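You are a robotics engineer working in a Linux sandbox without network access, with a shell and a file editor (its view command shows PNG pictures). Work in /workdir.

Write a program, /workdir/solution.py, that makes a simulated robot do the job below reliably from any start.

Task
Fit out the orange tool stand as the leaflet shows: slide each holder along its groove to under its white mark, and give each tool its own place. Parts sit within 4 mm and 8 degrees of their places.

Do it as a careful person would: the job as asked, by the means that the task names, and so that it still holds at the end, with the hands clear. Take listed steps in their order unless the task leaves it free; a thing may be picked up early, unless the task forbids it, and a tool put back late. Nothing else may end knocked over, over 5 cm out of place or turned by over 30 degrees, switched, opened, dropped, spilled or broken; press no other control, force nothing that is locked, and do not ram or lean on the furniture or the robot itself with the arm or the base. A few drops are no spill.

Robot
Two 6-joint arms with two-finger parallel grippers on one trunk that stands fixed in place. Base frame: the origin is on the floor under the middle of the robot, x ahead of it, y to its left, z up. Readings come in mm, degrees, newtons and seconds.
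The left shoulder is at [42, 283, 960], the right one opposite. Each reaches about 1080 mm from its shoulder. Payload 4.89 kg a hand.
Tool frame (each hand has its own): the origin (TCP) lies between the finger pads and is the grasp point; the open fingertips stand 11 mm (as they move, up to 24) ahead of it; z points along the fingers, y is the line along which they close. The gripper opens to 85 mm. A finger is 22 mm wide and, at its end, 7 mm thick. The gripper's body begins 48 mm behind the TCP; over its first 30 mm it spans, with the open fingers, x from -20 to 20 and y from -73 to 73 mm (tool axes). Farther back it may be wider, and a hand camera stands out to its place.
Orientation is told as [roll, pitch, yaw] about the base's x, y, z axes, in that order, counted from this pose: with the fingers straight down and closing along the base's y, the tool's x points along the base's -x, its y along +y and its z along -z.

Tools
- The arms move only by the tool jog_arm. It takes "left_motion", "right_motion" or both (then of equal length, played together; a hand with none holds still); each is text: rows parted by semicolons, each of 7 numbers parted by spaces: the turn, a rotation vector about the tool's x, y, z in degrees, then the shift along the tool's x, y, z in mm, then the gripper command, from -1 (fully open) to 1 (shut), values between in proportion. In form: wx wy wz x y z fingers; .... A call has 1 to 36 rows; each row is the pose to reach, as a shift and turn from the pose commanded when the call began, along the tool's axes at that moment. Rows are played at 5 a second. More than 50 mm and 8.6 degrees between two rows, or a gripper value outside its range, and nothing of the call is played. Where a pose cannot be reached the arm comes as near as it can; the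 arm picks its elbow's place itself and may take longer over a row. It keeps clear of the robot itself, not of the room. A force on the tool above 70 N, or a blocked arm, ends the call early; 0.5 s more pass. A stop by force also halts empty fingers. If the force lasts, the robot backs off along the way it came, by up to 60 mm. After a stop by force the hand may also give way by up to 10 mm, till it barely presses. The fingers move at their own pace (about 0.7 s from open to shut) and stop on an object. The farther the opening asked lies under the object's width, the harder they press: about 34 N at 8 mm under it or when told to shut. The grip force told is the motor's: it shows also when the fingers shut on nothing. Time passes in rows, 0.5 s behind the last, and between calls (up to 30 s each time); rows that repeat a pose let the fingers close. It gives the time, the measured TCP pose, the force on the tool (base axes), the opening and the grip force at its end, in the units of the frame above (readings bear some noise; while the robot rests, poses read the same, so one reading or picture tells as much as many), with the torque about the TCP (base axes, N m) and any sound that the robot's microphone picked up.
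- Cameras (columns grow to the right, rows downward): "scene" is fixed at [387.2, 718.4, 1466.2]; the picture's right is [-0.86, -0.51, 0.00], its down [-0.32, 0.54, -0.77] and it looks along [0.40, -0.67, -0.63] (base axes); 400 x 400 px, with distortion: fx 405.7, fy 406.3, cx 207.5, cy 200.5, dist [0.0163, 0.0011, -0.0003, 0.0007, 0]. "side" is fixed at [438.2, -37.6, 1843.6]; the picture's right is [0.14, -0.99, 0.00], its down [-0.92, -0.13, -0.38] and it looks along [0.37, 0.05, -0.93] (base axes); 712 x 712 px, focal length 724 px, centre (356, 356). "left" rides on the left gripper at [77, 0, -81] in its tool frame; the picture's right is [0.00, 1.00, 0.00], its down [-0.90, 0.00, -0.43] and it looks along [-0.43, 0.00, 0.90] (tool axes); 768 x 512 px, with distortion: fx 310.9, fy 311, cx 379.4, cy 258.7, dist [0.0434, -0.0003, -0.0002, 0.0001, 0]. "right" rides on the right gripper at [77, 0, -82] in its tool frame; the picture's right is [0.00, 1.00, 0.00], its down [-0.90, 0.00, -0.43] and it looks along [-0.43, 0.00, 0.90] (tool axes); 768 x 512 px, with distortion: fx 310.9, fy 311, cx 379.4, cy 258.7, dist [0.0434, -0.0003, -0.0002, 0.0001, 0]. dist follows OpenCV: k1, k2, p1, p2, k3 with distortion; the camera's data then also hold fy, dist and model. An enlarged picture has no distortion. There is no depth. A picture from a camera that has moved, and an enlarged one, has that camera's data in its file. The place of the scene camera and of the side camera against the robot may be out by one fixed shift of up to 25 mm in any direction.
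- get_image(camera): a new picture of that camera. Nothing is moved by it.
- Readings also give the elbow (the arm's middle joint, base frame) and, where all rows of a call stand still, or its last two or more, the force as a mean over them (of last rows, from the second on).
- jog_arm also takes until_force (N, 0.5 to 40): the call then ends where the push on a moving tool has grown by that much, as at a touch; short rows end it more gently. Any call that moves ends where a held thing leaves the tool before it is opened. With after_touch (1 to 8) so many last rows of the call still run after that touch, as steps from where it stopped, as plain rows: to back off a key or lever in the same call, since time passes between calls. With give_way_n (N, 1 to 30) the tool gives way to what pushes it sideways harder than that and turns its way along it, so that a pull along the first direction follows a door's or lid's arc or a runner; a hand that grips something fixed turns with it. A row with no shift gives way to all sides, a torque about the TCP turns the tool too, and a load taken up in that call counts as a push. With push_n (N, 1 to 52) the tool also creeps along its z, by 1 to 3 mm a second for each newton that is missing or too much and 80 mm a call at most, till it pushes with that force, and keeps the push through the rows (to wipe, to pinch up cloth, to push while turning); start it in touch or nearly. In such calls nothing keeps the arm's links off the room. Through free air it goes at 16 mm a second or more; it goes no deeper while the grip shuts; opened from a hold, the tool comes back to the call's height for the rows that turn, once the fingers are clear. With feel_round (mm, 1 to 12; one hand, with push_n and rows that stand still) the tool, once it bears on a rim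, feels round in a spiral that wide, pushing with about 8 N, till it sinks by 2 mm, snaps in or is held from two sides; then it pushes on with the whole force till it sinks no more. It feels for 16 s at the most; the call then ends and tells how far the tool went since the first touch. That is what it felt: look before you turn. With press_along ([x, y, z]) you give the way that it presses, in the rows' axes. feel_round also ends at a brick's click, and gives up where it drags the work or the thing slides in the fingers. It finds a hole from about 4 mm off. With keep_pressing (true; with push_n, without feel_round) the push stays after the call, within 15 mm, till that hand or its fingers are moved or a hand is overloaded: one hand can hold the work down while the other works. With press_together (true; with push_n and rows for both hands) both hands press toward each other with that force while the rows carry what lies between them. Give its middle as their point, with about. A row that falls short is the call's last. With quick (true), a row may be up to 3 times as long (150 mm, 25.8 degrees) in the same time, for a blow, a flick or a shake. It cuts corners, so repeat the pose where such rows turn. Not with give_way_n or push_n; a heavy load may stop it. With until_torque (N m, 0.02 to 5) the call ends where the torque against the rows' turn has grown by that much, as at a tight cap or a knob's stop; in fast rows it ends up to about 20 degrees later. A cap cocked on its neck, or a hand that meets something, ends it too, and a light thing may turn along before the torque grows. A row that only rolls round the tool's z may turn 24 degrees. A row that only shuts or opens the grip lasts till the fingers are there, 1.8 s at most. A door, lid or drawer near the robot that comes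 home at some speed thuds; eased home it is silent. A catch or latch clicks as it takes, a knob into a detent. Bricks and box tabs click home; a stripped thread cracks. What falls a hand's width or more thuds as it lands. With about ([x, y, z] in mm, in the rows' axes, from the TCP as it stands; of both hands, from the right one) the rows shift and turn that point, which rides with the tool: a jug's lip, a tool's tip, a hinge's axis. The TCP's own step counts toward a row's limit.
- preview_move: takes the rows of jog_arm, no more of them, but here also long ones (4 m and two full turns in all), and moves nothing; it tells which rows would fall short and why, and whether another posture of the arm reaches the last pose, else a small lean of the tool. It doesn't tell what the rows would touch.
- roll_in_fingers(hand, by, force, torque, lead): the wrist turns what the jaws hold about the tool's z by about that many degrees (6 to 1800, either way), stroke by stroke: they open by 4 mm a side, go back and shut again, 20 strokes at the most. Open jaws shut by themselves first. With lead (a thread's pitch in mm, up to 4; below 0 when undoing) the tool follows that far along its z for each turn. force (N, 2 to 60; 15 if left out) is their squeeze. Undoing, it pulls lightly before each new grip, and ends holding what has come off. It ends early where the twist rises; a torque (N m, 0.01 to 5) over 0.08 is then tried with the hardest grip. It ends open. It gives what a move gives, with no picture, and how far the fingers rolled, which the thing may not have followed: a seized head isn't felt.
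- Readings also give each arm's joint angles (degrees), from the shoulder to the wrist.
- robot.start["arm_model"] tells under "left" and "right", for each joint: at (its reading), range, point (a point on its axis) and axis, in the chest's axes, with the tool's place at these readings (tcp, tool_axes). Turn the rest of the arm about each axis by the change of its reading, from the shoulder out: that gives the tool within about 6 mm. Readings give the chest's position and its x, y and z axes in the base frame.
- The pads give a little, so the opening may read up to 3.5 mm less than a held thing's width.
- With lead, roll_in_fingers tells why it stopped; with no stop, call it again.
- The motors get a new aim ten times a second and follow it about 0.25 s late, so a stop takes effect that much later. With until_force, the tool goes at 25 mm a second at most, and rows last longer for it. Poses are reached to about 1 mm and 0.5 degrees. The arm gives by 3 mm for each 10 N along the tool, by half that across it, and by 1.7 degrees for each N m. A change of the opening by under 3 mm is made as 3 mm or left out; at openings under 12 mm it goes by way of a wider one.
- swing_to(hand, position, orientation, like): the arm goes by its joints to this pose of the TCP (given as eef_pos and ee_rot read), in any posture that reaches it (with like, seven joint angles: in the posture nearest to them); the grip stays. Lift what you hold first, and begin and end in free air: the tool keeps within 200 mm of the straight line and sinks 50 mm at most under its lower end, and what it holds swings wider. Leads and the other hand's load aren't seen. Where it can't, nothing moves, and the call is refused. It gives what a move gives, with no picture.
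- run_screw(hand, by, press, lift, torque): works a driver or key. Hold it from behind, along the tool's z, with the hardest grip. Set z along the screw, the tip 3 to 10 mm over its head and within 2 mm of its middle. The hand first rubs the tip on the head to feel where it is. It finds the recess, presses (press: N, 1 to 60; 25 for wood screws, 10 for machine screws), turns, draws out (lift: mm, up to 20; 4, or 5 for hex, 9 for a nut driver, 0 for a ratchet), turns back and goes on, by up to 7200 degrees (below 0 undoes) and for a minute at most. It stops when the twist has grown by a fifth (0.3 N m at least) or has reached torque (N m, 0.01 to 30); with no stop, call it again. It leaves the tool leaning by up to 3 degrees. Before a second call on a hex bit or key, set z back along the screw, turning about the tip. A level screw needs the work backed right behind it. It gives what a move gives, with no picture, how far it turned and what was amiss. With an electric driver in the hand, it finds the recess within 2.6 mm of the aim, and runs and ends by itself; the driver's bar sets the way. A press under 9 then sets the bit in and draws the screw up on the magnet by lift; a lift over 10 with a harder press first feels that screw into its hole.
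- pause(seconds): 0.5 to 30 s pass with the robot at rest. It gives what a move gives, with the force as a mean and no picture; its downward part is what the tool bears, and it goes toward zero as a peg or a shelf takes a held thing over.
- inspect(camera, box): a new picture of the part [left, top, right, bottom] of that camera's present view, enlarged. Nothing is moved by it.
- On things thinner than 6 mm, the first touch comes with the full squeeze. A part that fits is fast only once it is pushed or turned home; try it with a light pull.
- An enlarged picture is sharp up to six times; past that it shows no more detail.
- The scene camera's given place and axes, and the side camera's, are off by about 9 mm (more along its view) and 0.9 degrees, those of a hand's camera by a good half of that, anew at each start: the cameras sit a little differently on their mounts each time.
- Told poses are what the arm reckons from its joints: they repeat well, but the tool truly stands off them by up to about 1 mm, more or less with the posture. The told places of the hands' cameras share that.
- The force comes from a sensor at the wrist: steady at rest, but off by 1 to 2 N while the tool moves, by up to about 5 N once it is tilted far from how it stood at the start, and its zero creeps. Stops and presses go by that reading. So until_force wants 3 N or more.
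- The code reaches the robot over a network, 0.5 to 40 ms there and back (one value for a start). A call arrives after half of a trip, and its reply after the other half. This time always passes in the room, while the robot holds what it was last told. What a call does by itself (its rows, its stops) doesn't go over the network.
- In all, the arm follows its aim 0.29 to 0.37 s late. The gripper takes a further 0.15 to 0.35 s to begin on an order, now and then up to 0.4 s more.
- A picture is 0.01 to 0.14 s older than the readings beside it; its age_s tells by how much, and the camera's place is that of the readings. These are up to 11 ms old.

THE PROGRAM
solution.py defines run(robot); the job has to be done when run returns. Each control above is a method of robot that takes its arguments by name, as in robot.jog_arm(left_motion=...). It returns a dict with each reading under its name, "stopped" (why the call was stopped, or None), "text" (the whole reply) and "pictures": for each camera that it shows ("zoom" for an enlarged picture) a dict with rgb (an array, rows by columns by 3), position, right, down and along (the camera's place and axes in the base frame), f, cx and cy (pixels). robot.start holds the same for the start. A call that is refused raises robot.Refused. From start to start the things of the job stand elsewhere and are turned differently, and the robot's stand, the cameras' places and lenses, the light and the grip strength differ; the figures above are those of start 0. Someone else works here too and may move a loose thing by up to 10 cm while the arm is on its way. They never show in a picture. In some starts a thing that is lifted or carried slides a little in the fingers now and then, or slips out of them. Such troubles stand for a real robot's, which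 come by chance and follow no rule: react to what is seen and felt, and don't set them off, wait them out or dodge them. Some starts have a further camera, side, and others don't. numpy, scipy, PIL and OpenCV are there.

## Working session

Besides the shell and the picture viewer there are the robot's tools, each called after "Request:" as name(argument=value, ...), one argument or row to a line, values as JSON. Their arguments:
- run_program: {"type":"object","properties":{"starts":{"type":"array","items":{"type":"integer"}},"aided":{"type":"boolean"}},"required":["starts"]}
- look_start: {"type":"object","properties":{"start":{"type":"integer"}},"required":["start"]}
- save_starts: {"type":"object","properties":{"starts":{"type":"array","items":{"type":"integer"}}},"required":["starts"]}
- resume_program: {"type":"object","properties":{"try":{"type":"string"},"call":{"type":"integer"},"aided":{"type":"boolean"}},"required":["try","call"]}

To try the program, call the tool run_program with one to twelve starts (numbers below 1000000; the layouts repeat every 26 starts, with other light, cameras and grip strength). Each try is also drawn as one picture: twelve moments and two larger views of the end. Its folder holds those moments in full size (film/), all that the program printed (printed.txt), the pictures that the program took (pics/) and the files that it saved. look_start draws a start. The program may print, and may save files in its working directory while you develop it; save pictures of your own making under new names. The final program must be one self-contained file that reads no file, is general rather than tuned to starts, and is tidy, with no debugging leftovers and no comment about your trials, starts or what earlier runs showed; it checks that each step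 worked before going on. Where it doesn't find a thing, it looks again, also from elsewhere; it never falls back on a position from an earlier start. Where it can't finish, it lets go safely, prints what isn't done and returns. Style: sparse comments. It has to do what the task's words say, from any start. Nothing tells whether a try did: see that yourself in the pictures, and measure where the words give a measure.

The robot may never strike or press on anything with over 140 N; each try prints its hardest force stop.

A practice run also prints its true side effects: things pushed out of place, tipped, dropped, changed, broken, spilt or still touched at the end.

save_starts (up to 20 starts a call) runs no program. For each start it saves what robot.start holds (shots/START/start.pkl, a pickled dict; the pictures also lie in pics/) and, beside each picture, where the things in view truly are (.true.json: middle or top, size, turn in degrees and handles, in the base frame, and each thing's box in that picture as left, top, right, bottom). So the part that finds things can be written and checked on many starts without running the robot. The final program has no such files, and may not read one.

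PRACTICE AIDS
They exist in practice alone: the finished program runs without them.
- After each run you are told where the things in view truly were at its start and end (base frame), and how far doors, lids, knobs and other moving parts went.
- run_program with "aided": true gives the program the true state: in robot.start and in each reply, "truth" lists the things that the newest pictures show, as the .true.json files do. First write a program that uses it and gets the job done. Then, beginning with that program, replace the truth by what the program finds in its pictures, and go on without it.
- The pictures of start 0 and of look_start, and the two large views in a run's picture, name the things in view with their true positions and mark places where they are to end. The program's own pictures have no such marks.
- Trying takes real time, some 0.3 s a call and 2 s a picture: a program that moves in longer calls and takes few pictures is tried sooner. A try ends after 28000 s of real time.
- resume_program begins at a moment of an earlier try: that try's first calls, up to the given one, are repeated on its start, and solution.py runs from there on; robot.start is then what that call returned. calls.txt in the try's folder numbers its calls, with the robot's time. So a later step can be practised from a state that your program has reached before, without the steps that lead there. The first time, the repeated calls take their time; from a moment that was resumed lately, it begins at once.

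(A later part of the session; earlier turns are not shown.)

```bash
cd /workdir; cat src/a_geom.py src/b_stand.py src/c_arm.py
```

```text
"""Fits out the slatwall tool stand in the order of its leaflet. Lengths in mm, angles in degrees."""
import contextlib
import copy
import functools
import itertools

import cv2
import numpy as np
from scipy.optimize import least_squares
from scipy.sparse.csgraph import dijkstra
from scipy.spatial import ConvexHull
from scipy.spatial.distance import cdist
from scipy.spatial.transform import Rotation

HANDS = ("left", "right")
EX, EY, EZ = np.eye(3)


# ---------------------------------------------------------------- frames

def pose(R=None, p=(0, 0, 0)):
    T = np.eye(4)
    if R is not None:
        T[:3, :3] = R
    T[:3, 3] = p
    return T


def shift(x, y=None, z=None):
    return pose(None, x if y is None else (x, y, z))


def turn(axis, degrees):
    return pose(cv2.Rodrigues(np.radians(degrees) * np.asarray(axis, float))[0])


def twist(v):
    """Pose from a rotation vector in radians and a shift."""
    return pose(cv2.Rodrigues(np.array(v[:3], float))[0], v[3:])


def twists(v):
    """Poses from rows of a rotation vector in degrees and a shift."""
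    T = np.tile(np.eye(4), (len(v), 1, 1))
    T[:, :3, :3], T[:, :3, 3] = Rotation.from_rotvec(v[:, :3], degrees=True).as_matrix(), v[:, 3:]
    return T


def rotvec(R):
    return Rotation.from_matrix(R[:3, :3]).as_rotvec()


def inv(T):
    return np.linalg.inv(T)


def apply(T, points):
    """Moves points by a pose, or by each of a stack of poses."""
    origin = T[:3, 3] if T.ndim == 2 else T[..., None, :3, 3]
    return np.asarray(points) @ np.swapaxes(T[..., :3, :3], -1, -2) + origin


def norm(v):
    return np.sqrt(np.einsum("...i,...i", v, v))


def unit(v):
    return np.asarray(v, float) / np.maximum(norm(v), 1e-9)[..., None]


def angle(a, b):
    return np.degrees(np.arccos(np.clip(unit(a) @ unit(b), -1, 1)))


def apart(A, B):
    """Distance and angle between two poses."""
    cos = (np.sum(A[:3, :3] * B[:3, :3]) - 1) / 2
    return norm(A[:3, 3] - B[:3, 3]), np.degrees(np.arccos(np.clip(cos, -1, 1)))


def blend(A, B, n):
    """n poses on the straight way from A (left out) to B."""
    w = rotvec(A[:3, :3].T @ B[:3, :3])
    return [pose(A[:3, :3] @ cv2.Rodrigues(w * s)[0], A[:3, 3] + s * (B[:3, 3] - A[:3, 3]))
            for s in np.arange(1, n + 1) / n]


def swing(a, b):
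    """The least turn that takes direction a to direction b."""
    axis = np.cross(a, b)
    if norm(axis) < 1e-9:
        axis = np.cross(a, EX if abs(a[0]) < 0.9 else EY)
    return turn(unit(axis), angle(a, b))


# ---------------------------------------------------------------- shapes

class Solid:
    """A convex body with its faces, its edges and a bounding box or cylinder."""

    def __init__(self, points, frame=np.eye(4), round_=False):
        local = np.asarray(points, float)
        self.corners = apply(frame, local)
        hull = ConvexHull(self.corners)
        faces = hull.equations
        self.planes = np.unique(faces.round(3), axis=0)
        self.edges = []
        for i, (triangle, others) in enumerate(zip(hull.simplices, hull.neighbors)):
            for k, j in enumerate(others):
                if j > i and faces[i, :3] @ faces[j, :3] < 0.9999:
                    self.edges.append((*np.delete(triangle, k), faces[i, :3], faces[j, :3]))
        low, high = local.min(0), local.max(0)
        self.frame, self.half, self.round = frame @ shift((low + high) / 2), (high - low) / 2, round_
        if round_:
            self.half[:2] = self.half[:2].max()


def box(x, y, z, frame=np.eye(4)):
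    return Solid(list(itertools.product(x, y, z)), frame)


def ring(radius, z, sides=24):
    a = np.arange(sides) * 2 * np.pi / sides
    return np.c_[radius * np.cos(a), radius * np.sin(a), np.full(sides, float(z))]


def lathe(*profile, sides=24, frame=np.eye(4)):
    return Solid(np.vstack([ring(r, z, sides) for r, z in profile]), frame, True)


def outline(x, y, z, radius):
    """A level rectangle with rounded corners."""
    points = []
    for k, (i, j) in enumerate([(1, 1), (0, 1), (0, 0), (1, 0)]):
        a = np.radians(90 * k + np.linspace(0, 90, 5))
        middle = np.array([x[i] - radius * (2 * i - 1), y[j] - radius * (2 * j - 1), z])
        points.append(middle + radius * np.c_[np.cos(a), np.sin(a), 0 * a])
    return np.vstack(points)


class Shape:
    """Convex solids and closed lines on their faces, sampled along the edges. Plain solids show no edges;
    the lines of an orange shape run clockwise round its orange."""

    def __init__(self, solids, lines=(), spacing=3.0, plain=(), orange=False):
        self.solids, self.orange = list(solids) + list(plain), orange
        corners, edges = [], []
        for solid in solids:
            edges += [(a + len(corners), b + len(corners), m, n) for a, b, m, n in solid.edges]
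            corners += list(solid.corners)
        for points, normal in lines:
            k = len(corners)
            edges += [(k + i, k + (i + 1) % len(points), normal, normal) for i in range(len(points) - (len(points) == 2))]
            corners += list(points)
        self.corners = np.array(corners, float)
        self.extent = np.vstack([s.corners for s in self.solids])
        self.low, self.high = self.extent.min(0), self.extent.max(0)
        self.middle = (self.low + self.high) / 2
        self.radius = norm(self.extent - self.middle).max()
        if not edges:
            return
        a, b, m, n = (np.array(column) for column in zip(*edges))
        length = norm(self.corners[b] - self.corners[a])
        count = np.ceil(length / spacing).astype(int)
        edge = np.repeat(np.arange(len(a)), count)
        self.share = np.concatenate([(np.arange(c) + 0.5) / c for c in count])[:, None]
        self.ends = a[edge], b[edge]
        self.points = self.corners[a[edge]] * (1 - self.share) + self.corners[b[edge]] * self.share
        self.along = unit(self.corners[b] - self.corners[a])[edge]
        self.normals = m[edge].astype(float), n[edge].astype(float)
        bend = np.sum(m * n, axis=1)[edge]
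        self.sharp = (bend < 0.8) | (bend > 0.99999)
        self.weight = (length / count)[edge] / spacing
        m, n = self.normals
        self.weight[self.contains(self.points + 0.2 * m - 0.1 * n) | self.contains(self.points + 0.2 * n - 0.1 * m)] = 0

    def contains(self, points):
        return np.any([np.all(points @ s.planes[:, :3].T + s.planes[:, 3] < 0, axis=-1) for s in self.solids], axis=0)

    def distance(self, points):
        """Signed distance from the solids' bounds."""
        least = np.inf
        for solid in self.solids:
            local = np.abs((points - solid.frame[:3, 3]) @ solid.frame[:3, :3])
            if solid.round:
                local[..., 0] = local[..., 1] = np.hypot(local[..., 0], local[..., 1])
            out = (local - solid.half)[..., int(solid.round):]
            least = np.minimum(least, norm(np.maximum(out, 0)) + np.minimum(out.max(axis=-1), 0))
        return least

    def balls(self):
        """Rows of x, y, z and radius that fill the solids."""
        rows = []
        for solid in self.solids:
            r = np.clip(solid.half.min(), 3.5, 13)
            span = np.maximum(solid.half - 0.8 * r, 0) * (solid.half > 1.05 * r)
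            grid = np.array(list(itertools.product(*(np.linspace(-s, s, int(np.ceil(1.3 * s / r)) + 1) for s in span))))
            if solid.round:
                grid[:, :2] *= np.minimum(span[0] / np.maximum(norm(grid[:, :2]), 1e-6), 1)[:, None]
            rows.append(np.c_[apply(solid.frame, grid), np.full(len(grid), r)])
        return np.vstack(rows)

    def hides(self, eye, points, slack=0.4):
        """Which points lie behind or inside this shape, seen from eye (all in its own frame)."""
        hidden = np.zeros(len(points), bool)
        rays = points - eye
        reach = np.clip(rays @ (self.middle - eye) / np.sum(rays * rays, axis=1), 0, 1)
        near = np.flatnonzero(norm(eye + reach[:, None] * rays - self.middle) < self.radius)
        for solid in self.solids if len(near) else ():
            start = solid.planes[:, :3] @ eye + solid.planes[:, 3] + slack
            rate = rays[near] @ solid.planes[:, :3].T
            rate[np.abs(rate) < 1e-9] = 1e-9
            t = -start / rate
            enter = np.where(rate < 0, t, 0).max(axis=1)
            leave = np.where(rate > 0, t, 1).min(axis=1)
            hidden[near] |= np.maximum(enter, 0) < np.minimum(leave, 1)
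        return hidden

    def visible(self, eye):
        """Indices of the edge samples that show from eye."""
        a, b = (np.sum((eye - self.points) * n, axis=1) > 0 for n in self.normals)
        index = np.flatnonzero(np.where(self.sharp, a | b, a ^ b) & (self.weight > 0))
        return index[~self.hides(eye, self.points[index])]


# ---------------------------------------------------------------- the stand and the bench
# The stand's frame lies on the bench under the middle of the board's face: x into the board, y left, z up.

BOARD_END, BOARD_TOP = 230.0, 240.0
BOTTOM_GROOVE, MIDDLE_GROOVE, TOP_GROOVE = GROOVES = 48.7, 126.7, 204.7
MARKS = {"pocket": (-125.0, BOTTOM_GROOVE), "walnut rack": (35.0, MIDDLE_GROOVE), "beech rack": (160.0, TOP_GROOVE),
         "inner peg": (-75.0, TOP_GROOVE), "outer peg": (-178.0, TOP_GROOVE)}
MARK_CENTRES = np.array([(0, y, z + 20) for y, z in MARKS.values()])
BENCH_LOW, BENCH_HIGH = np.array([-282.0, -451.0]), np.array([205.0, 720.0])


def face_line(y, z):
    return np.array([(0, y[0], z[0]), (0, y[1], z[0]), (0, y[1], z[1]), (0, y[0], z[1])], float), -EX


def board_shape():
    levels = [4.0] + [z + d for z in GROOVES for d in (-1.3, 8.6)] + [BOARD_TOP]
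    slats = [face_line((-BOARD_END, BOARD_END), levels[i:i + 2]) for i in range(0, 8, 2)]
    marks = [face_line((y + 11, y - 11), (z - 7, z + 7)) for _, y, z in MARK_CENTRES]
    return Shape([], slats + marks, plain=[box((0, 18), (-BOARD_END, BOARD_END), (4, BOARD_TOP))], orange=True)


def plain(*solids):
    return Shape([], plain=solids)


def furniture():
    """What stands fixed around the board."""
    feet = [box((-121, 41), (y - 12, y + 12), (0, 5)) for y in (-195, 195)]
    posts = [box((18, 38), (y - 12, y + 12), (0, 232)) for y in (-195, 195)]
    leaflet = box((0, 60), (-252, 252), (-10, 305), shift(211, 0, 123) @ turn(EY, 27.8))
    holes = [(ring(7.7, 45) + (-46, 346 + y, 0), EZ) for y in (-58, 0, 58)]
    return {"bench": plain(box((-282, 411), (-451, 1400), (-60, 0))),
            "board": board_shape(),
            "feet": Shape(feet),
            "posts": Shape(posts),
            "shelf": plain(box((208, 460), (-245, 245), (0, 110)), leaflet),
            "block": Shape([box((-66, -26), (261, 431), (0, 45))], holes),
            "disc stand": Shape([box((-115, -75), (-419, -315), (0, 26))]),
            "clamp post": plain(box((-5, 45), (480, 530), (0, 142))),
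            "bowl kit": plain(box((-240, -125), (483, 960), (0, 24)), box((-125, -85), (572, 960), (0, 24)),
                              lathe((66, 0), (66, 42), frame=shift(10, 635, 0)), box((-125, 65), (738, 960), (0, 50))),
            "bowl leaflet": plain(box((150, 420), (610, 1100), (0, 300)))}


# ---------------------------------------------------------------- the arms
# Joint angles are reckoned for the left arm; the right one is its mirror image.

SHOULDER = np.array([60.0, 420.0, 960.0])
JOINT_LOW = np.array([-100.0, -60, 9, -60, 16, -172])
JOINT_HIGH = np.array([110.0, 108, 158, 268, 158, 172])
FLIP = {"left": np.eye(4), "right": np.diag([1.0, -1, 1, 1])}
FINGERS_DOWN = pose(np.diag([-1.0, 1, -1]))
CAMERA = shift(77, 0, -81) @ turn(EY, -25.45) @ turn(EZ, 90)
WIDE_OPEN = 85.0


def chain(q):
    """For rows of joint angles: elbow, forearm's end, wrist, the elbow's axis and the tool's pose."""
    q1, q2, q3, q4, q5, q6 = np.radians(q).T[..., None]
    u, v = np.cos(q1) * EX - np.sin(q1) * EY, np.sin(q1) * EX + np.cos(q1) * EY
    elbow = SHOULDER + 425 * (np.sin(q2) * u + np.cos(q2) * EZ)
    end = elbow + 392 * (np.sin(q2 + q3) * u + np.cos(q2 + q3) * EZ)
    a = q2 + q3 - q4
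    w = np.cos(a) * u - np.sin(a) * EZ
    wrist = end - 134 * v + 100 * w
    z = -np.sin(q5) * (np.sin(a) * u + np.cos(a) * EZ) - np.cos(q5) * v
    x = np.sin(q6) * np.cross(z, w) - np.cos(q6) * w
    T = np.tile(np.eye(4), (len(q), 1, 1))
    T[:, :3] = np.stack([x, np.cross(z, x), z, wrist + 242 * z], axis=-1)
    return elbow, end, wrist, v, T


def tool_poses(hand, q):
    return FLIP[hand] @ chain(np.atleast_2d(q))[-1] @ FLIP[hand]


def joints(hand, T):
    """Joint angles for a stack of tool poses; NaN where there are none."""
    T = FLIP[hand] @ np.reshape(T, (-1, 4, 4)) @ FLIP[hand]
    x, z = T[:, :3, 0], T[:, :3, 2]
    wrist = T[:, :3, 3] - 242 * z - SHOULDER
    with np.errstate(invalid="ignore"):
        q1 = -np.arctan2(wrist[:, 1], wrist[:, 0]) - np.arcsin(134 / norm(wrist[:, :2]))
        u = np.c_[np.cos(q1), -np.sin(q1), 0 * q1]
        q5 = np.arccos(np.sum(z * np.cross(u, EZ), axis=1))
        a = np.arctan2(-np.sum(z * u, axis=1), -z[:, 2])
        w = np.cos(a)[:, None] * u - np.sin(a)[:, None] * EZ
        q6 = np.arctan2(np.sum(x * np.cross(z, w), axis=1), -np.sum(x * w, axis=1))
        end = wrist - 100 * w
        out, up = np.sum(end * u, axis=1), end[:, 2]
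        q3 = np.arccos((out ** 2 + up ** 2 - 425 ** 2 - 392 ** 2) / (2 * 425 * 392))
        q2 = np.arctan2(out, up) - np.arctan2(392 * np.sin(q3), 425 + 392 * np.cos(q3))
        q = np.degrees(np.c_[q1, q2, q3, (q2 + q3 - a + 1.2) % (2 * np.pi) - 1.2, q5, q6])
        q[~np.all((q >= JOINT_LOW) & (q <= JOINT_HIGH), axis=1)] = np.nan
    return q


def strain(q):
    """Grows from 0 toward 1 as a joint nears its limit or the arm stretches out."""
    room = np.minimum(q - JOINT_LOW, JOINT_HIGH - q) / (10, 8, 25, 10, 15, 6)
    return np.clip(1 - room.min(axis=-1), 0, 1)


def fingertip(opening):
    return np.sqrt(57.5 ** 2 - (opening / 2 - 5.7) ** 2) - 33


def gripper_balls(opening):
    """The gripper with its camera as rows of x, y, z and radius."""
    y, tip = opening / 2, fingertip(opening)
    outer, knuckle = (y + 19, tip - 51), (56 + 0.07 * opening, -64 - 0.27 * opening)
    links = [((y + 3.75, tip - 3.75), (y + 3.75, tip - 34), 7, (-7.3, -2.4, 2.4, 7.3), 3.75),
             ((y + 0.6, tip - 0.6), (y + 6.9, tip - 0.6), 2, (-10.4, 0, 10.4), 0.6),
             ((y + 9, tip - 12.5), outer, 6, (-6, 0, 6), 6.5),
             ((13.2, -77.5), (y + 7.5, tip - 44.5), 5, (-13, 0, 13), 6.5),
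             (outer, knuckle, 4, (-4, 4), 9), (knuckle, (34, -86), 3, (0,), 12)]
    rows = [(x, side * b, c, r) for start, end, count, across, r in links
            for b, c in np.linspace(start, end, count) for x in across for side in (-1, 1)]
    rows += [(0, b, -69, 20) for b in (-20, 0, 20)] + [(0, 0, c, 39) for c in (-108, -128, -150)]
    return np.array(rows + [(84, 0, -98, 24), (57, 0, -113, 22), (-44, 0, -105, 25)])


GRIPPER, PAD_BALLS = np.array([gripper_balls(w) for w in np.arange(86.0)]), 68


def gripper(opening):
    return GRIPPER[np.clip(np.round(opening), 0, 85).astype(int)]


def moved(T, balls):
    """Balls moved by a pose or by each of a stack of poses."""
    centres = apply(T, balls[..., :3])
    return np.concatenate([centres, np.broadcast_to(balls[..., 3:], centres.shape[:-1] + (1,))], axis=-1)


def arm_balls(hand, q):
    """The links of the arm for rows of joint angles, from the shoulder out."""
    elbow, end, wrist, v, T = chain(q)
    z, knee = T[:, :3, 2], end - 134 * v
    links = [(SHOULDER - 138 * v, elbow - 138 * v, 7, 64), (elbow - 70 * v, elbow, 2, 62),
             (elbow - 7 * v, end - 7 * v, 11, 45), (end + 14 * v, knee, 5, 44),
             (1.22 * knee - 0.22 * wrist, wrist, 4, 44), (wrist - 22 * z, wrist + 68 * z, 4, 43)]
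    centres = np.concatenate([np.linspace(a, b, n, axis=1) for a, b, n, _ in links], axis=1)
    radii = np.concatenate([np.full(n, r) for _, _, n, r in links])
    return np.dstack([centres * np.diag(FLIP[hand])[:3], np.tile(radii, (len(q), 1))])


def ball_gaps(a, b):
    """The least gap between two sets of balls, for each of a stack of them."""
    return (norm(a[..., None, :3] - b[..., None, :, :3]) - a[..., None, 3] - b[..., None, :, 3]).min(axis=(-1, -2))


FAR = 30.0


class Body:
    """A shape and, once it has been seen, its pose in the base frame."""

    def __init__(self, name, shape, T=None):
        self.name, self.shape, self.T = name, shape, T


def gaps(balls, bodies):
    """For each of a stack of ball sets, its gap to each body, up to FAR."""
    result = np.full((len(balls), len(bodies)), FAR)
    if not balls.size:
        return result
    reach = balls[..., 3:] + FAR
    low, high = balls[..., :3] - reach, balls[..., :3] + reach
    lowest, highest = low.min(axis=1), high.max(axis=1)
    for k, body in enumerate(bodies):
        extent = apply(body.T, body.shape.extent)
        a, b = extent.min(0), extent.max(0)
        rows = np.flatnonzero(np.all((lowest < b) & (highest > a), axis=1))
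        if len(rows):
            i, j = np.nonzero(low[rows, :, 2] < b[2])
            i = rows[i]
            near = np.all((low[i, j] < b) & (high[i, j] > a), axis=1)
            i, j = i[near], j[near]
            np.minimum.at(result[:, k], i, body.shape.distance(apply(inv(body.T), balls[i, j, :3])) - balls[i, j, 3])
    return result
```

```bash
cd /workdir; cat src/d_parts.py src/g_hand.py
```

```text
# ---------------------------------------------------------------- the parts
# A holder's frame has the stand's axes when it hangs, and starts at the lower edge of its back plate.

NECK, PEG_HEIGHT, HOLE_DEPTH, HOLE_PITCH = 35.8, 14.0, -27.5, 38.0
SPARE = 14.0


def hung(name, y):
    """A holder's pose in the stand's frame when it hangs in its groove."""
    return shift(0, y, MARKS[name][1] - NECK - 0.65) @ turn(EY, -1.45)


def tongue(width):
    y = (-width / 2, width / 2)
    return [box((-1.6, 0), y, (0, NECK + 1.6)), box((-1.6, 7.9), y, (NECK, NECK + 1.6)), box((6.3, 7.9), y, (NECK, 51.5))]


def rack_shape(height, bore):
    holes = [(ring(bore, z) + (HOLE_DEPTH, y, 0), normal)
             for y in (-HOLE_PITCH, 0, HOLE_PITCH) for z, normal in ((height, EZ), (0, -EZ))]
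    return Shape([box((-45.6, -1.6), (-56, 56), (0, height)), *tongue(70)], holes)


def pocket_shape():
    body = Solid(np.vstack([outline((-43.6, -1.6), (-31, 31), z, 4) for z in (0, 31.7)]))
    return Shape([body, *tongue(50)], [(outline((-41.2, -4), (-28.6, 28.6), 31.7, 1.6), EZ)])


def peg_shape():
    axis = shift(0, 0, PEG_HEIGHT) @ turn(EY, -90)
    return Shape([lathe((6.5, 1.6), (6.5, 54), frame=axis), lathe((6.5, 52), (8.5, 54), (8.5, 59), (5, 61.8), frame=axis),
                  *tongue(34)], spacing=2)


def centre_shape(*head):
    return Shape([lathe((5, 0), (6, 1.5), (7, 40))] + [lathe(*profile) for profile in head], spacing=2)


def tool_shape(*shaft):
    handle = lathe((8, 11.2), (12.3, 20), (12.3, 66), (8.5, 74), sides=6)
    return Shape([handle, lathe((7.75, 0), (7.75, 11.2)), lathe(*shaft, sides=12)])


def cork_shape(radius=3.0):
    inner = np.array([14, 25, 33]) - radius
    signs = np.array(list(itertools.product((-1, 1), repeat=3)))
    bulge = unit(np.array([p for p in itertools.product((0, 0.45, 1), repeat=3) if max(p) == 1]))
    body = Solid(np.vstack([sign * (inner + radius * bulge) for sign in signs]))
    ridges = [(np.array([a, b]) * inner + radius * unit(a + b), unit(a + b))
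              for a, b in itertools.combinations(signs, 2) if a @ b == 1]
    return Shape([body], ridges)


def ring_shape(outer, inner, thickness):
    z = thickness / 2
    return Shape([lathe((outer, -z), (outer, z), sides=36)], [(ring(inner, z), EZ), (ring(inner, -z), -EZ)])


def spins(count, *flips):
    """The turns about z, and the half turns about other axes, that leave a part as it was."""
    turns = [turn(EZ, 360 * k / count) for k in range(count)]
    return np.array(turns + [T @ turn(axis, 180) for axis in flips for T in turns])


class Model:
    """A kind of part. paint is its colour against the bench's and the spread of that, seen at the core points.
    It is laid out with the direction down downward, if propped in a stand then so far over the bench.
    A grip is a middle, a closing axis, a width and a cost."""

    def __init__(self, shape, paint, core, down, grips, symmetries=spins(1), propped=0):
        self.shape, self.paint, self.core, self.grips = shape, np.array(paint), np.array(core, float), grips
        self.symmetries, self.balls = symmetries, shape.balls()
        self.round, self.propped = len(symmetries) >= 24, propped
        self.rests = self.resting_poses(down)
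        self.rests[0][2, 3] += propped

    def resting_poses(self, down):
        """The poses in which it can stay on the bench with its core over the origin, the usual one first."""
        planes = ConvexHull(self.shape.extent).equations
        middle = np.average(self.balls[:, :3], axis=0, weights=self.balls[:, 3] ** 2)
        feet = middle - (planes @ np.r_[middle, 1])[:, None] * planes[:, :3]
        steady = planes[(feet @ planes[:, :3].T + planes[:, 3]).max(axis=1) < 0.3, :3]
        downs = [min(steady, key=lambda normal: angle(normal, down)) if np.max(steady @ down) > 0.99 else down]
        for normal in steady:
            if np.max(self.symmetries[:, :3, :3] @ normal @ np.transpose(downs)) < 0.96:
                downs.append(normal)
        turns = [swing(normal, -EZ) for normal in downs]
        return [shift(*-apply(T, self.core).mean(axis=0)[:2], -apply(T, self.shape.extent)[:, 2].min()) @ T for T in turns]

    def outlines(self):
        """For each of DIRECTIONS, evenly picked edge points that show from there, and the edges' directions."""
        rows = []
        for direction in DIRECTIONS:
            index = self.shape.visible(self.shape.middle + 300 * direction)
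            length = np.cumsum(self.shape.weight[index] * norm(np.cross(self.shape.along[index], direction)))
            rows.append(index[np.searchsorted(length, (np.arange(40) + 0.5) / 40 * length[-1])])
        return self.shape.points[rows].astype(np.float32), self.shape.along[rows].astype(np.float32)

    def grasps(self):
        """Tool poses in the part's frame, one of each symmetric set, with their widths and costs."""
        rows, known = [], set()
        x, z = np.meshgrid(np.arange(-10, 11, 2.0), np.arange(-35, 0, 2.0))
        for middle, axis, width, cost in self.grips:
            pads = np.array([np.c_[x.ravel(), np.full(x.size, y), z.ravel() + fingertip(width)] for y in (-width / 2, width / 2)])
            hand = np.vstack([gripper(width + 4), gripper(width + SPARE), moved(shift(0, 0, -20), gripper(width + SPARE))])
            for tilt, spin, depth in itertools.product(range(0, 360, 15), (0, 180), (1, 4, 7.5, 12, 17)):
                T = shift(middle) @ swing(EY, axis) @ turn(EY, tilt) @ turn(EZ, spin) @ shift(0, 0, depth - fingertip(width))
                key = min(map(tuple, (self.symmetries @ T)[:, :3].reshape(-1, 12).round(2)))
                touch = min(self.shape.distance(apply(T, pads)) < 1.5, key=sum)
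                if key not in known and sum(touch) > 17 and np.min(self.shape.distance(apply(T, hand[:, :3])) - hand[:, 3]) > 0.5:
                    weak = 60 / sum(touch) + (5 / z.ravel()[touch].mean()) ** 4
                    rows.append((T, width, cost + weak + 4 * (1 - self.in_sight(inv(T), width)) ** 2))
                known.add(key)
        return tuple(map(np.array, zip(*rows)))

    def in_sight(self, hold, width):
        """The share of the part's outline that the camera of the hand that holds it sees."""
        eye = CAMERA[:3, 3]
        side = np.argmax(DIRECTIONS @ (apply(inv(hold), eye) - self.shape.middle))
        points = apply(hold, self.outlines[0][side])
        local = apply(inv(CAMERA), points)
        seen = np.all(np.abs(local[:, :2]) < local[:, 2:] * (1.15, 0.75), axis=1) & ~behind(gripper(width)[:-3], eye, points)
        return np.mean(seen & ~self.shape.hides(apply(inv(hold), eye), self.outlines[0][side]))


def directions(count):
    z, a = np.linspace(-1, 1, 2 * count + 1)[1::2], 2.39996 * np.arange(count)
    return np.c_[np.sqrt(1 - z * z) * np.cos(a), np.sqrt(1 - z * z) * np.sin(a), z]


DIRECTIONS = directions(120)


def rack_model(height, bore, paint):
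    grips = [((-23.6, side * y, height / 2), EX, 44, 0) for y in (47, 51) for side in (-1, 1)]
    grips += [((-30, y, height / 2), EZ, height, 1) for y in (-19, 19)]
    grips += [((-0.8, 0, 40), EY, 70, 3), ((-18.85, 0, height - 2), EX, 53.5, 2)]
    return Model(rack_shape(height, bore), paint, [(-30, y, 12) for y in (-47, -19, 19, 47)], -EZ, grips)


def centre_model(paint, width, levels, *head):
    grips = [((0, 0, z), EY, width, 0) for z in levels] + [((0, 0, 24), EY, 13.2, 1)]
    return Model(centre_shape(*head), paint, [(0, 0, 50), (0, 0, 60)], -EZ, grips, spins(24))


def tool_model(paint, *shaft):
    grips = [((0, 0, z), EX, 24.6, 0) for z in (36, 50)]
    return Model(tool_shape(*shaft), paint, [(0, 0, z) for z in (25, 40, 55)], -EY, grips, spins(6))


def models():
    wood = (0, 0.085, 0.075), (0.3, 0.035, 0.04)
    return {
        "red tool": tool_model([(-0.8, 0.92, -0.15), (0.4, 0.25, 0.12)], (2, 0), (2, -50), (0.3, -60)),
        "green tool": tool_model([(0, -0.7, 0.2), (0.35, 0.2, 0.15)], (2.25, 0), (2.25, -65), (0.3, -75)),
        "blue tool": tool_model([(-0.35, -0.52, -0.78), (0.35, 0.15, 0.15)], (3, 0), (1.6, -85)),
        "tape": Model(ring_shape(38, 25, 24), [(0.1, 0, 0.5), (0.5, 0.08, 0.25)], ring(31.5, 0, 8), -EZ,
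                      [((0, 0, 0), EY, 76, 0)], spins(24, EX)),
        "disc": Model(ring_shape(50, 13, 12), [(-0.8, 0.25, 0.04), (0.5, 0.15, 0.08)], ring(35, 0, 8), -EX,
                      [((0, y, 0), EZ, 12, 0) for y in (28, 33)], spins(24), 5.5),
        "gold centre": centre_model([(-0.35, 0.16, 0.7), (0.45, 0.14, 0.25)], 24.8, (63,), [(10.4, 40), (10.4, 60)],
                                    [(10.4, 58), (12.4, 60), (12.4, 70)], [(2, 70), (0.3, 75)]),
        "walnut rack": rack_model(27.7, 7.6, [(-0.8, 0.07, -0.11), (0.4, 0.06, 0.08)]),
        "pocket": Model(pocket_shape(), [(-0.7, -0.13, -0.22), (0.4, 0.08, 0.12)], [(-24, y, 16) for y in (-15, 0, 15)], -EZ,
                        [((-25, 0, 18), EY, 62, 0), ((-21.8, 0, 15), EX, 43.6, 1), ((-17.85, 0, 30), EX, 51.5, 2)]),
        "beech rack": rack_model(21.7, 4.5, wood),
        "cork block": Model(cork_shape(), wood,
                            [(0, y, z) for y in (-10, 10) for z in (-15, 15)], -EX,
                            [((0, 0, z), axis, width, 0) for z in (5, 19) for axis, width in ((EY, 50), (EX, 28))]
                            + [((0, 0, 0), EZ, 66, 0)], spins(2, EX)),
        "black centre": centre_model([(-1.2, -0.04, -0.11), (0.45, 0.08, 0.1)], 21.8, (54,),
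                                     [(10.9, 40), (10.9, 63.7), (8, 67)], [(8, 66), (8, 74)], [(2, 74), (0.3, 79)]),
        "silver centre": centre_model([(-0.43, -0.03, -0.09), (0.25, 0.07, 0.09)], 24, (52,), [(12, 40), (12, 60), (0.3, 80)]),
        "peg": Model(peg_shape(), wood, [(x, 0, PEG_HEIGHT) for x in (-22, -36, -50)], -EZ,
                     [((-30, 0, PEG_HEIGHT), axis, 13, 0) for axis in (EY, EZ)] + [((-0.8, 0, 28), EY, 34, 2)])}


class Part(Body):
    def __init__(self, name, model):
        super().__init__(name, model.shape)
        self.model, self.placed, self.last_seen, self.tenants = model, False, None, []

    @property
    def contents(self):
        return [part for part in self.tenants if part.placed]

    @property
    def upright(self):
        """Whether it rests firmly in its usual way."""
        return not self.model.propped and np.max(self.T[2, :3] @ self.model.symmetries[:, :3, :3] @ self.model.rests[0][2, :3]) > 0.99

    def move(self, T):
        for part in self.contents:
            part.T = T @ inv(self.T) @ part.T
        self.T = T

    @property
    def middle(self):
        return apply(self.T, self.shape.middle)

    def off(self, T):
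        """How far it is from a pose, in mm and degrees, whichever way round it may be."""
        degrees = min(apart(self.T @ S, T)[1] for S in self.model.symmetries)
        if len(self.model.symmetries) >= 6:
            degrees = min(angle(self.T[:3, :3] @ S[:3, 2], T[:3, 2]) for S in self.model.symmetries)
        return norm(self.middle - apply(T, self.shape.middle)), degrees


# ---------------------------------------------------------------- moving

class Trouble(Exception):
    """A step did not go as planned. weight is what that takes from the patience with the step."""
    weight = 1


class Dropped(Trouble):
    pass


class Moved(Trouble):
    weight = 0.4


class Stuck(Trouble):
    weight = 3


STRIDE = np.array([14, 14, 9, 5, 5, 3.0])


class Arm:
    """One arm: its readings, the pose it was last told, its camera and what it holds."""

    def __init__(self, robot, hand, rng):
        self.robot, self.hand, self.rng = robot, hand, rng
        self.mount, self.asked = np.eye(4), WIDE_OPEN
        self.other = self.load = self.hold = None
        self.read(robot.start)
        self.aim = self.T
        self.side = FLIP[hand][1, 1]
        self.rest = joints(hand, shift(400, 560 * self.side, 1170) @ FINGERS_DOWN)[0]

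    def read(self, reply):
        rot, place, self.opening, force, angles = (reply[f"{self.hand}_{key}"] for key in
                                                   ("ee_rot", "eef_pos", "opening", "contact_force", "joint angles"))
        self.T = pose(Rotation.from_euler("xyz", rot, degrees=True).as_matrix(), place) @ FINGERS_DOWN
        self.force, self.q = np.array(force, float), np.delete(np.array(angles, float), 2)

    @property
    def parked(self):
        return np.abs(self.q - self.rest).max() < 3

    def look(self):
        """An undistorted picture of the camera's whole view."""
        rows, columns = self.robot.start["pictures"][self.hand]["rgb"].shape[:2]
        reply = self.robot.inspect(camera=self.hand, box=[0, 0, columns, rows])
        balls = [arm.balls(arm.q[None], arm.opening)[0] for arm in (self, self.other)]
        return View(reply["pictures"]["zoom"], self.T, self.mount, np.vstack([balls[0][:-3], balls[1]]))

    def play(self, poses, **options):
        """Takes the tool through the poses. Returns False if it was stopped on the way."""
        while poses:
            back, rows = inv(self.aim), []
            for T in poses[:36]:
                if apart(self.aim, T)[1] > 150:
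                    break
                step = back @ T
                rows.append(" ".join(f"{v:.4f}" for v in (*np.degrees(rotvec(step)), *step[:3, 3], 1 - self.asked / 42.5)))
            reply = self.robot.jog_arm(**{self.hand + "_motion": ";".join(rows)}, **options)
            self.read(reply)
            self.aim, poses = self.T if reply["stopped"] else poses[len(rows) - 1], poses[len(rows):]
            if self.load and self.opening < self.asked + 2.5:
                raise Dropped(f"the {self.load.name} left the fingers")
            if reply["stopped"]:
                return False
            distance, degrees = apart(self.aim, self.T)
            if distance > 8 or degrees > 4:
                self.aim = self.T
                return False
        return True

    def grip(self, opening):
        self.asked = float(np.clip(opening, 0, WIDE_OPEN))
        self.play([self.aim])

    def line(self, T, step=40.0, **options):
        distance, degrees = apart(self.aim, T)
        return self.play(blend(self.aim, T, int(max(distance / step, degrees / min(step, 7))) + 1) + [T], **options)

    def reach(self, T):
        """Goes straight to a pose and makes up for what the arm falls short by."""
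        if self.line(T) and sum(apart(T, self.T)) > 0.3:
            self.aim = self.T
            self.play([T, T])

    def feel(self, direction):
        """Presses lightly along a direction, feels round for an opening and goes into it."""
        self.play([self.aim], push_n=3, feel_round=4, press_along=(direction @ self.aim[:3, :3]).tolist())
        self.aim = self.T

    def balls(self, q, opening, load=None):
        """The arm, the balls of a load in the tool's frame, and the gripper, for rows of joint angles."""
        T = tool_poses(self.hand, q)
        carried = [] if load is None else [moved(T, load)]
        return np.concatenate([arm_balls(self.hand, q), *carried, moved(T, gripper(opening))], axis=1)

    def own_gap(self, balls, other_q):
        """How far these balls keep from the trunk, the arm's own links and the other arm."""
        body = np.concatenate([balls[:, :33], balls[:, -9:]], axis=1)
        other = self.other.balls(other_q[None], WIDE_OPEN)
        return np.min([(balls[:, 20:, 0] - balls[:, 20:, 3]).min(axis=1) - 200,
                       ball_gaps(balls[:, -3:], balls[:, :24]) + 5, ball_gaps(balls[:, -12:-3], balls[:, :19]) - 20,
                       ball_gaps(body, np.concatenate([other[:, :33], other[:, -9:]], axis=1)) - 45], axis=0)

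    def clearance(self, q, bodies):
        load = moved(self.hold, self.load.model.balls) if self.load else None
        balls = self.balls(q, max(self.opening, self.asked), load)
        return np.minimum(gaps(balls, bodies).min(axis=1, initial=FAR), self.own_gap(balls, self.other.q))

    def way(self, goal, bodies, allowed=None):
        """Joint angles to pass on a free way to goal, or None. allowed tells where the tool may go."""
        ends = np.array([self.q, goal])
        tips, room = tool_poses(self.hand, ends)[:, :3, 3], self.clearance(ends, bodies)

        def free(q):
            places = tool_poses(self.hand, q)[:, :3, 3]
            away = norm(places[:, None] - tips)
            good = self.clearance(q, bodies) > np.minimum((room - 1 + 0.12 * away).min(axis=1), 16)
            return good if allowed is None else good & (allowed(places) | (away.min(axis=1) < 60))

        def free_between(a, b):
            q = np.linspace(a, b, int(norm((b - a) * STRIDE) / 14) + 3)
            return free(q[::4]).all() and free(q).all()

        def shortened(nodes):
            way, i = [], 0
            while i < len(nodes) - 1:
                i = next(j for j in range(len(nodes) - 1, i, -1) if j == i + 1 or free_between(nodes[i], nodes[j]))
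                way.append(nodes[i])
            return way

        if free_between(*ends):
            return [goal]
        nodes, known = ends, {}
        for count in 400, 800, 1600:
            share = np.clip(self.rng.uniform(-0.3, 1.3, (count, 1)), 0, 1)
            T = tool_poses(self.hand, ends[0] + share * (ends[1] - ends[0]))
            size = self.rng.uniform(0.05, 1, (count, 1))
            T[:, :3, 3] += size * self.rng.uniform((-350, -200, -40), (60, 200, 300), (count, 3))
            T[:, :3, :3] = Rotation.from_rotvec(0.2 * size * self.rng.normal(size=(count, 3))).as_matrix() @ T[:, :3, :3]
            q = joints(self.hand, T)
            q = q[~np.isnan(q[:, 0])]
            nodes = np.vstack([nodes, q[free(q)]])
            length = cdist(nodes * STRIDE, nodes * STRIDE)
            cost = (length + 20) ** 2 * (length <= np.sort(length, axis=1)[:, min(40, len(nodes) - 1), None])
            for _ in range(150):
                for (i, j), good in known.items():
                    if not good:
                        cost[i, j] = cost[j, i] = 0
                before, path = dijkstra(cost, False, 0, return_predecessors=True)[1], [1]
                while path[-1] > 0:
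                    path.append(before[path[-1]])
                if path[-1] < 0:
                    break
                edges = list(zip(path, path[1:]))
                known.update({(i, j): free_between(nodes[i], nodes[j]) for i, j in edges if (i, j) not in known})
                if all(known[edge] for edge in edges):
                    return shortened(nodes[path[::-1]])
        return None

    def travel(self, goal, bodies, allowed=None):
        """Goes through free air to the joint angles goal."""
        way = self.way(goal, bodies, allowed)
        if way is None:
            raise Trouble("there is no free way for the arm")
        poses, self.aim = [], self.T
        for a, b in zip([self.q] + way, way):
            share = np.linspace(0, 1, 41)
            fine = tool_poses(self.hand, a + share[:, None] * (b - a))
            time = np.cumsum([0] + [max(d / 45, r / 7.7, 1e-6) for d, r in map(apart, fine, fine[1:])])
            steps = np.r_[0.4, np.ones(int(time[-1])), 0.5, 0.15]
            share = np.interp(np.cumsum(steps) / steps.sum() * time[-1], time, share)
            poses += list(tool_poses(self.hand, a + share[:, None] * (b - a)))
        if not self.play(poses + poses[-1:]):
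            raise Trouble("the arm was stopped on its way")
        self.aim = self.T
```

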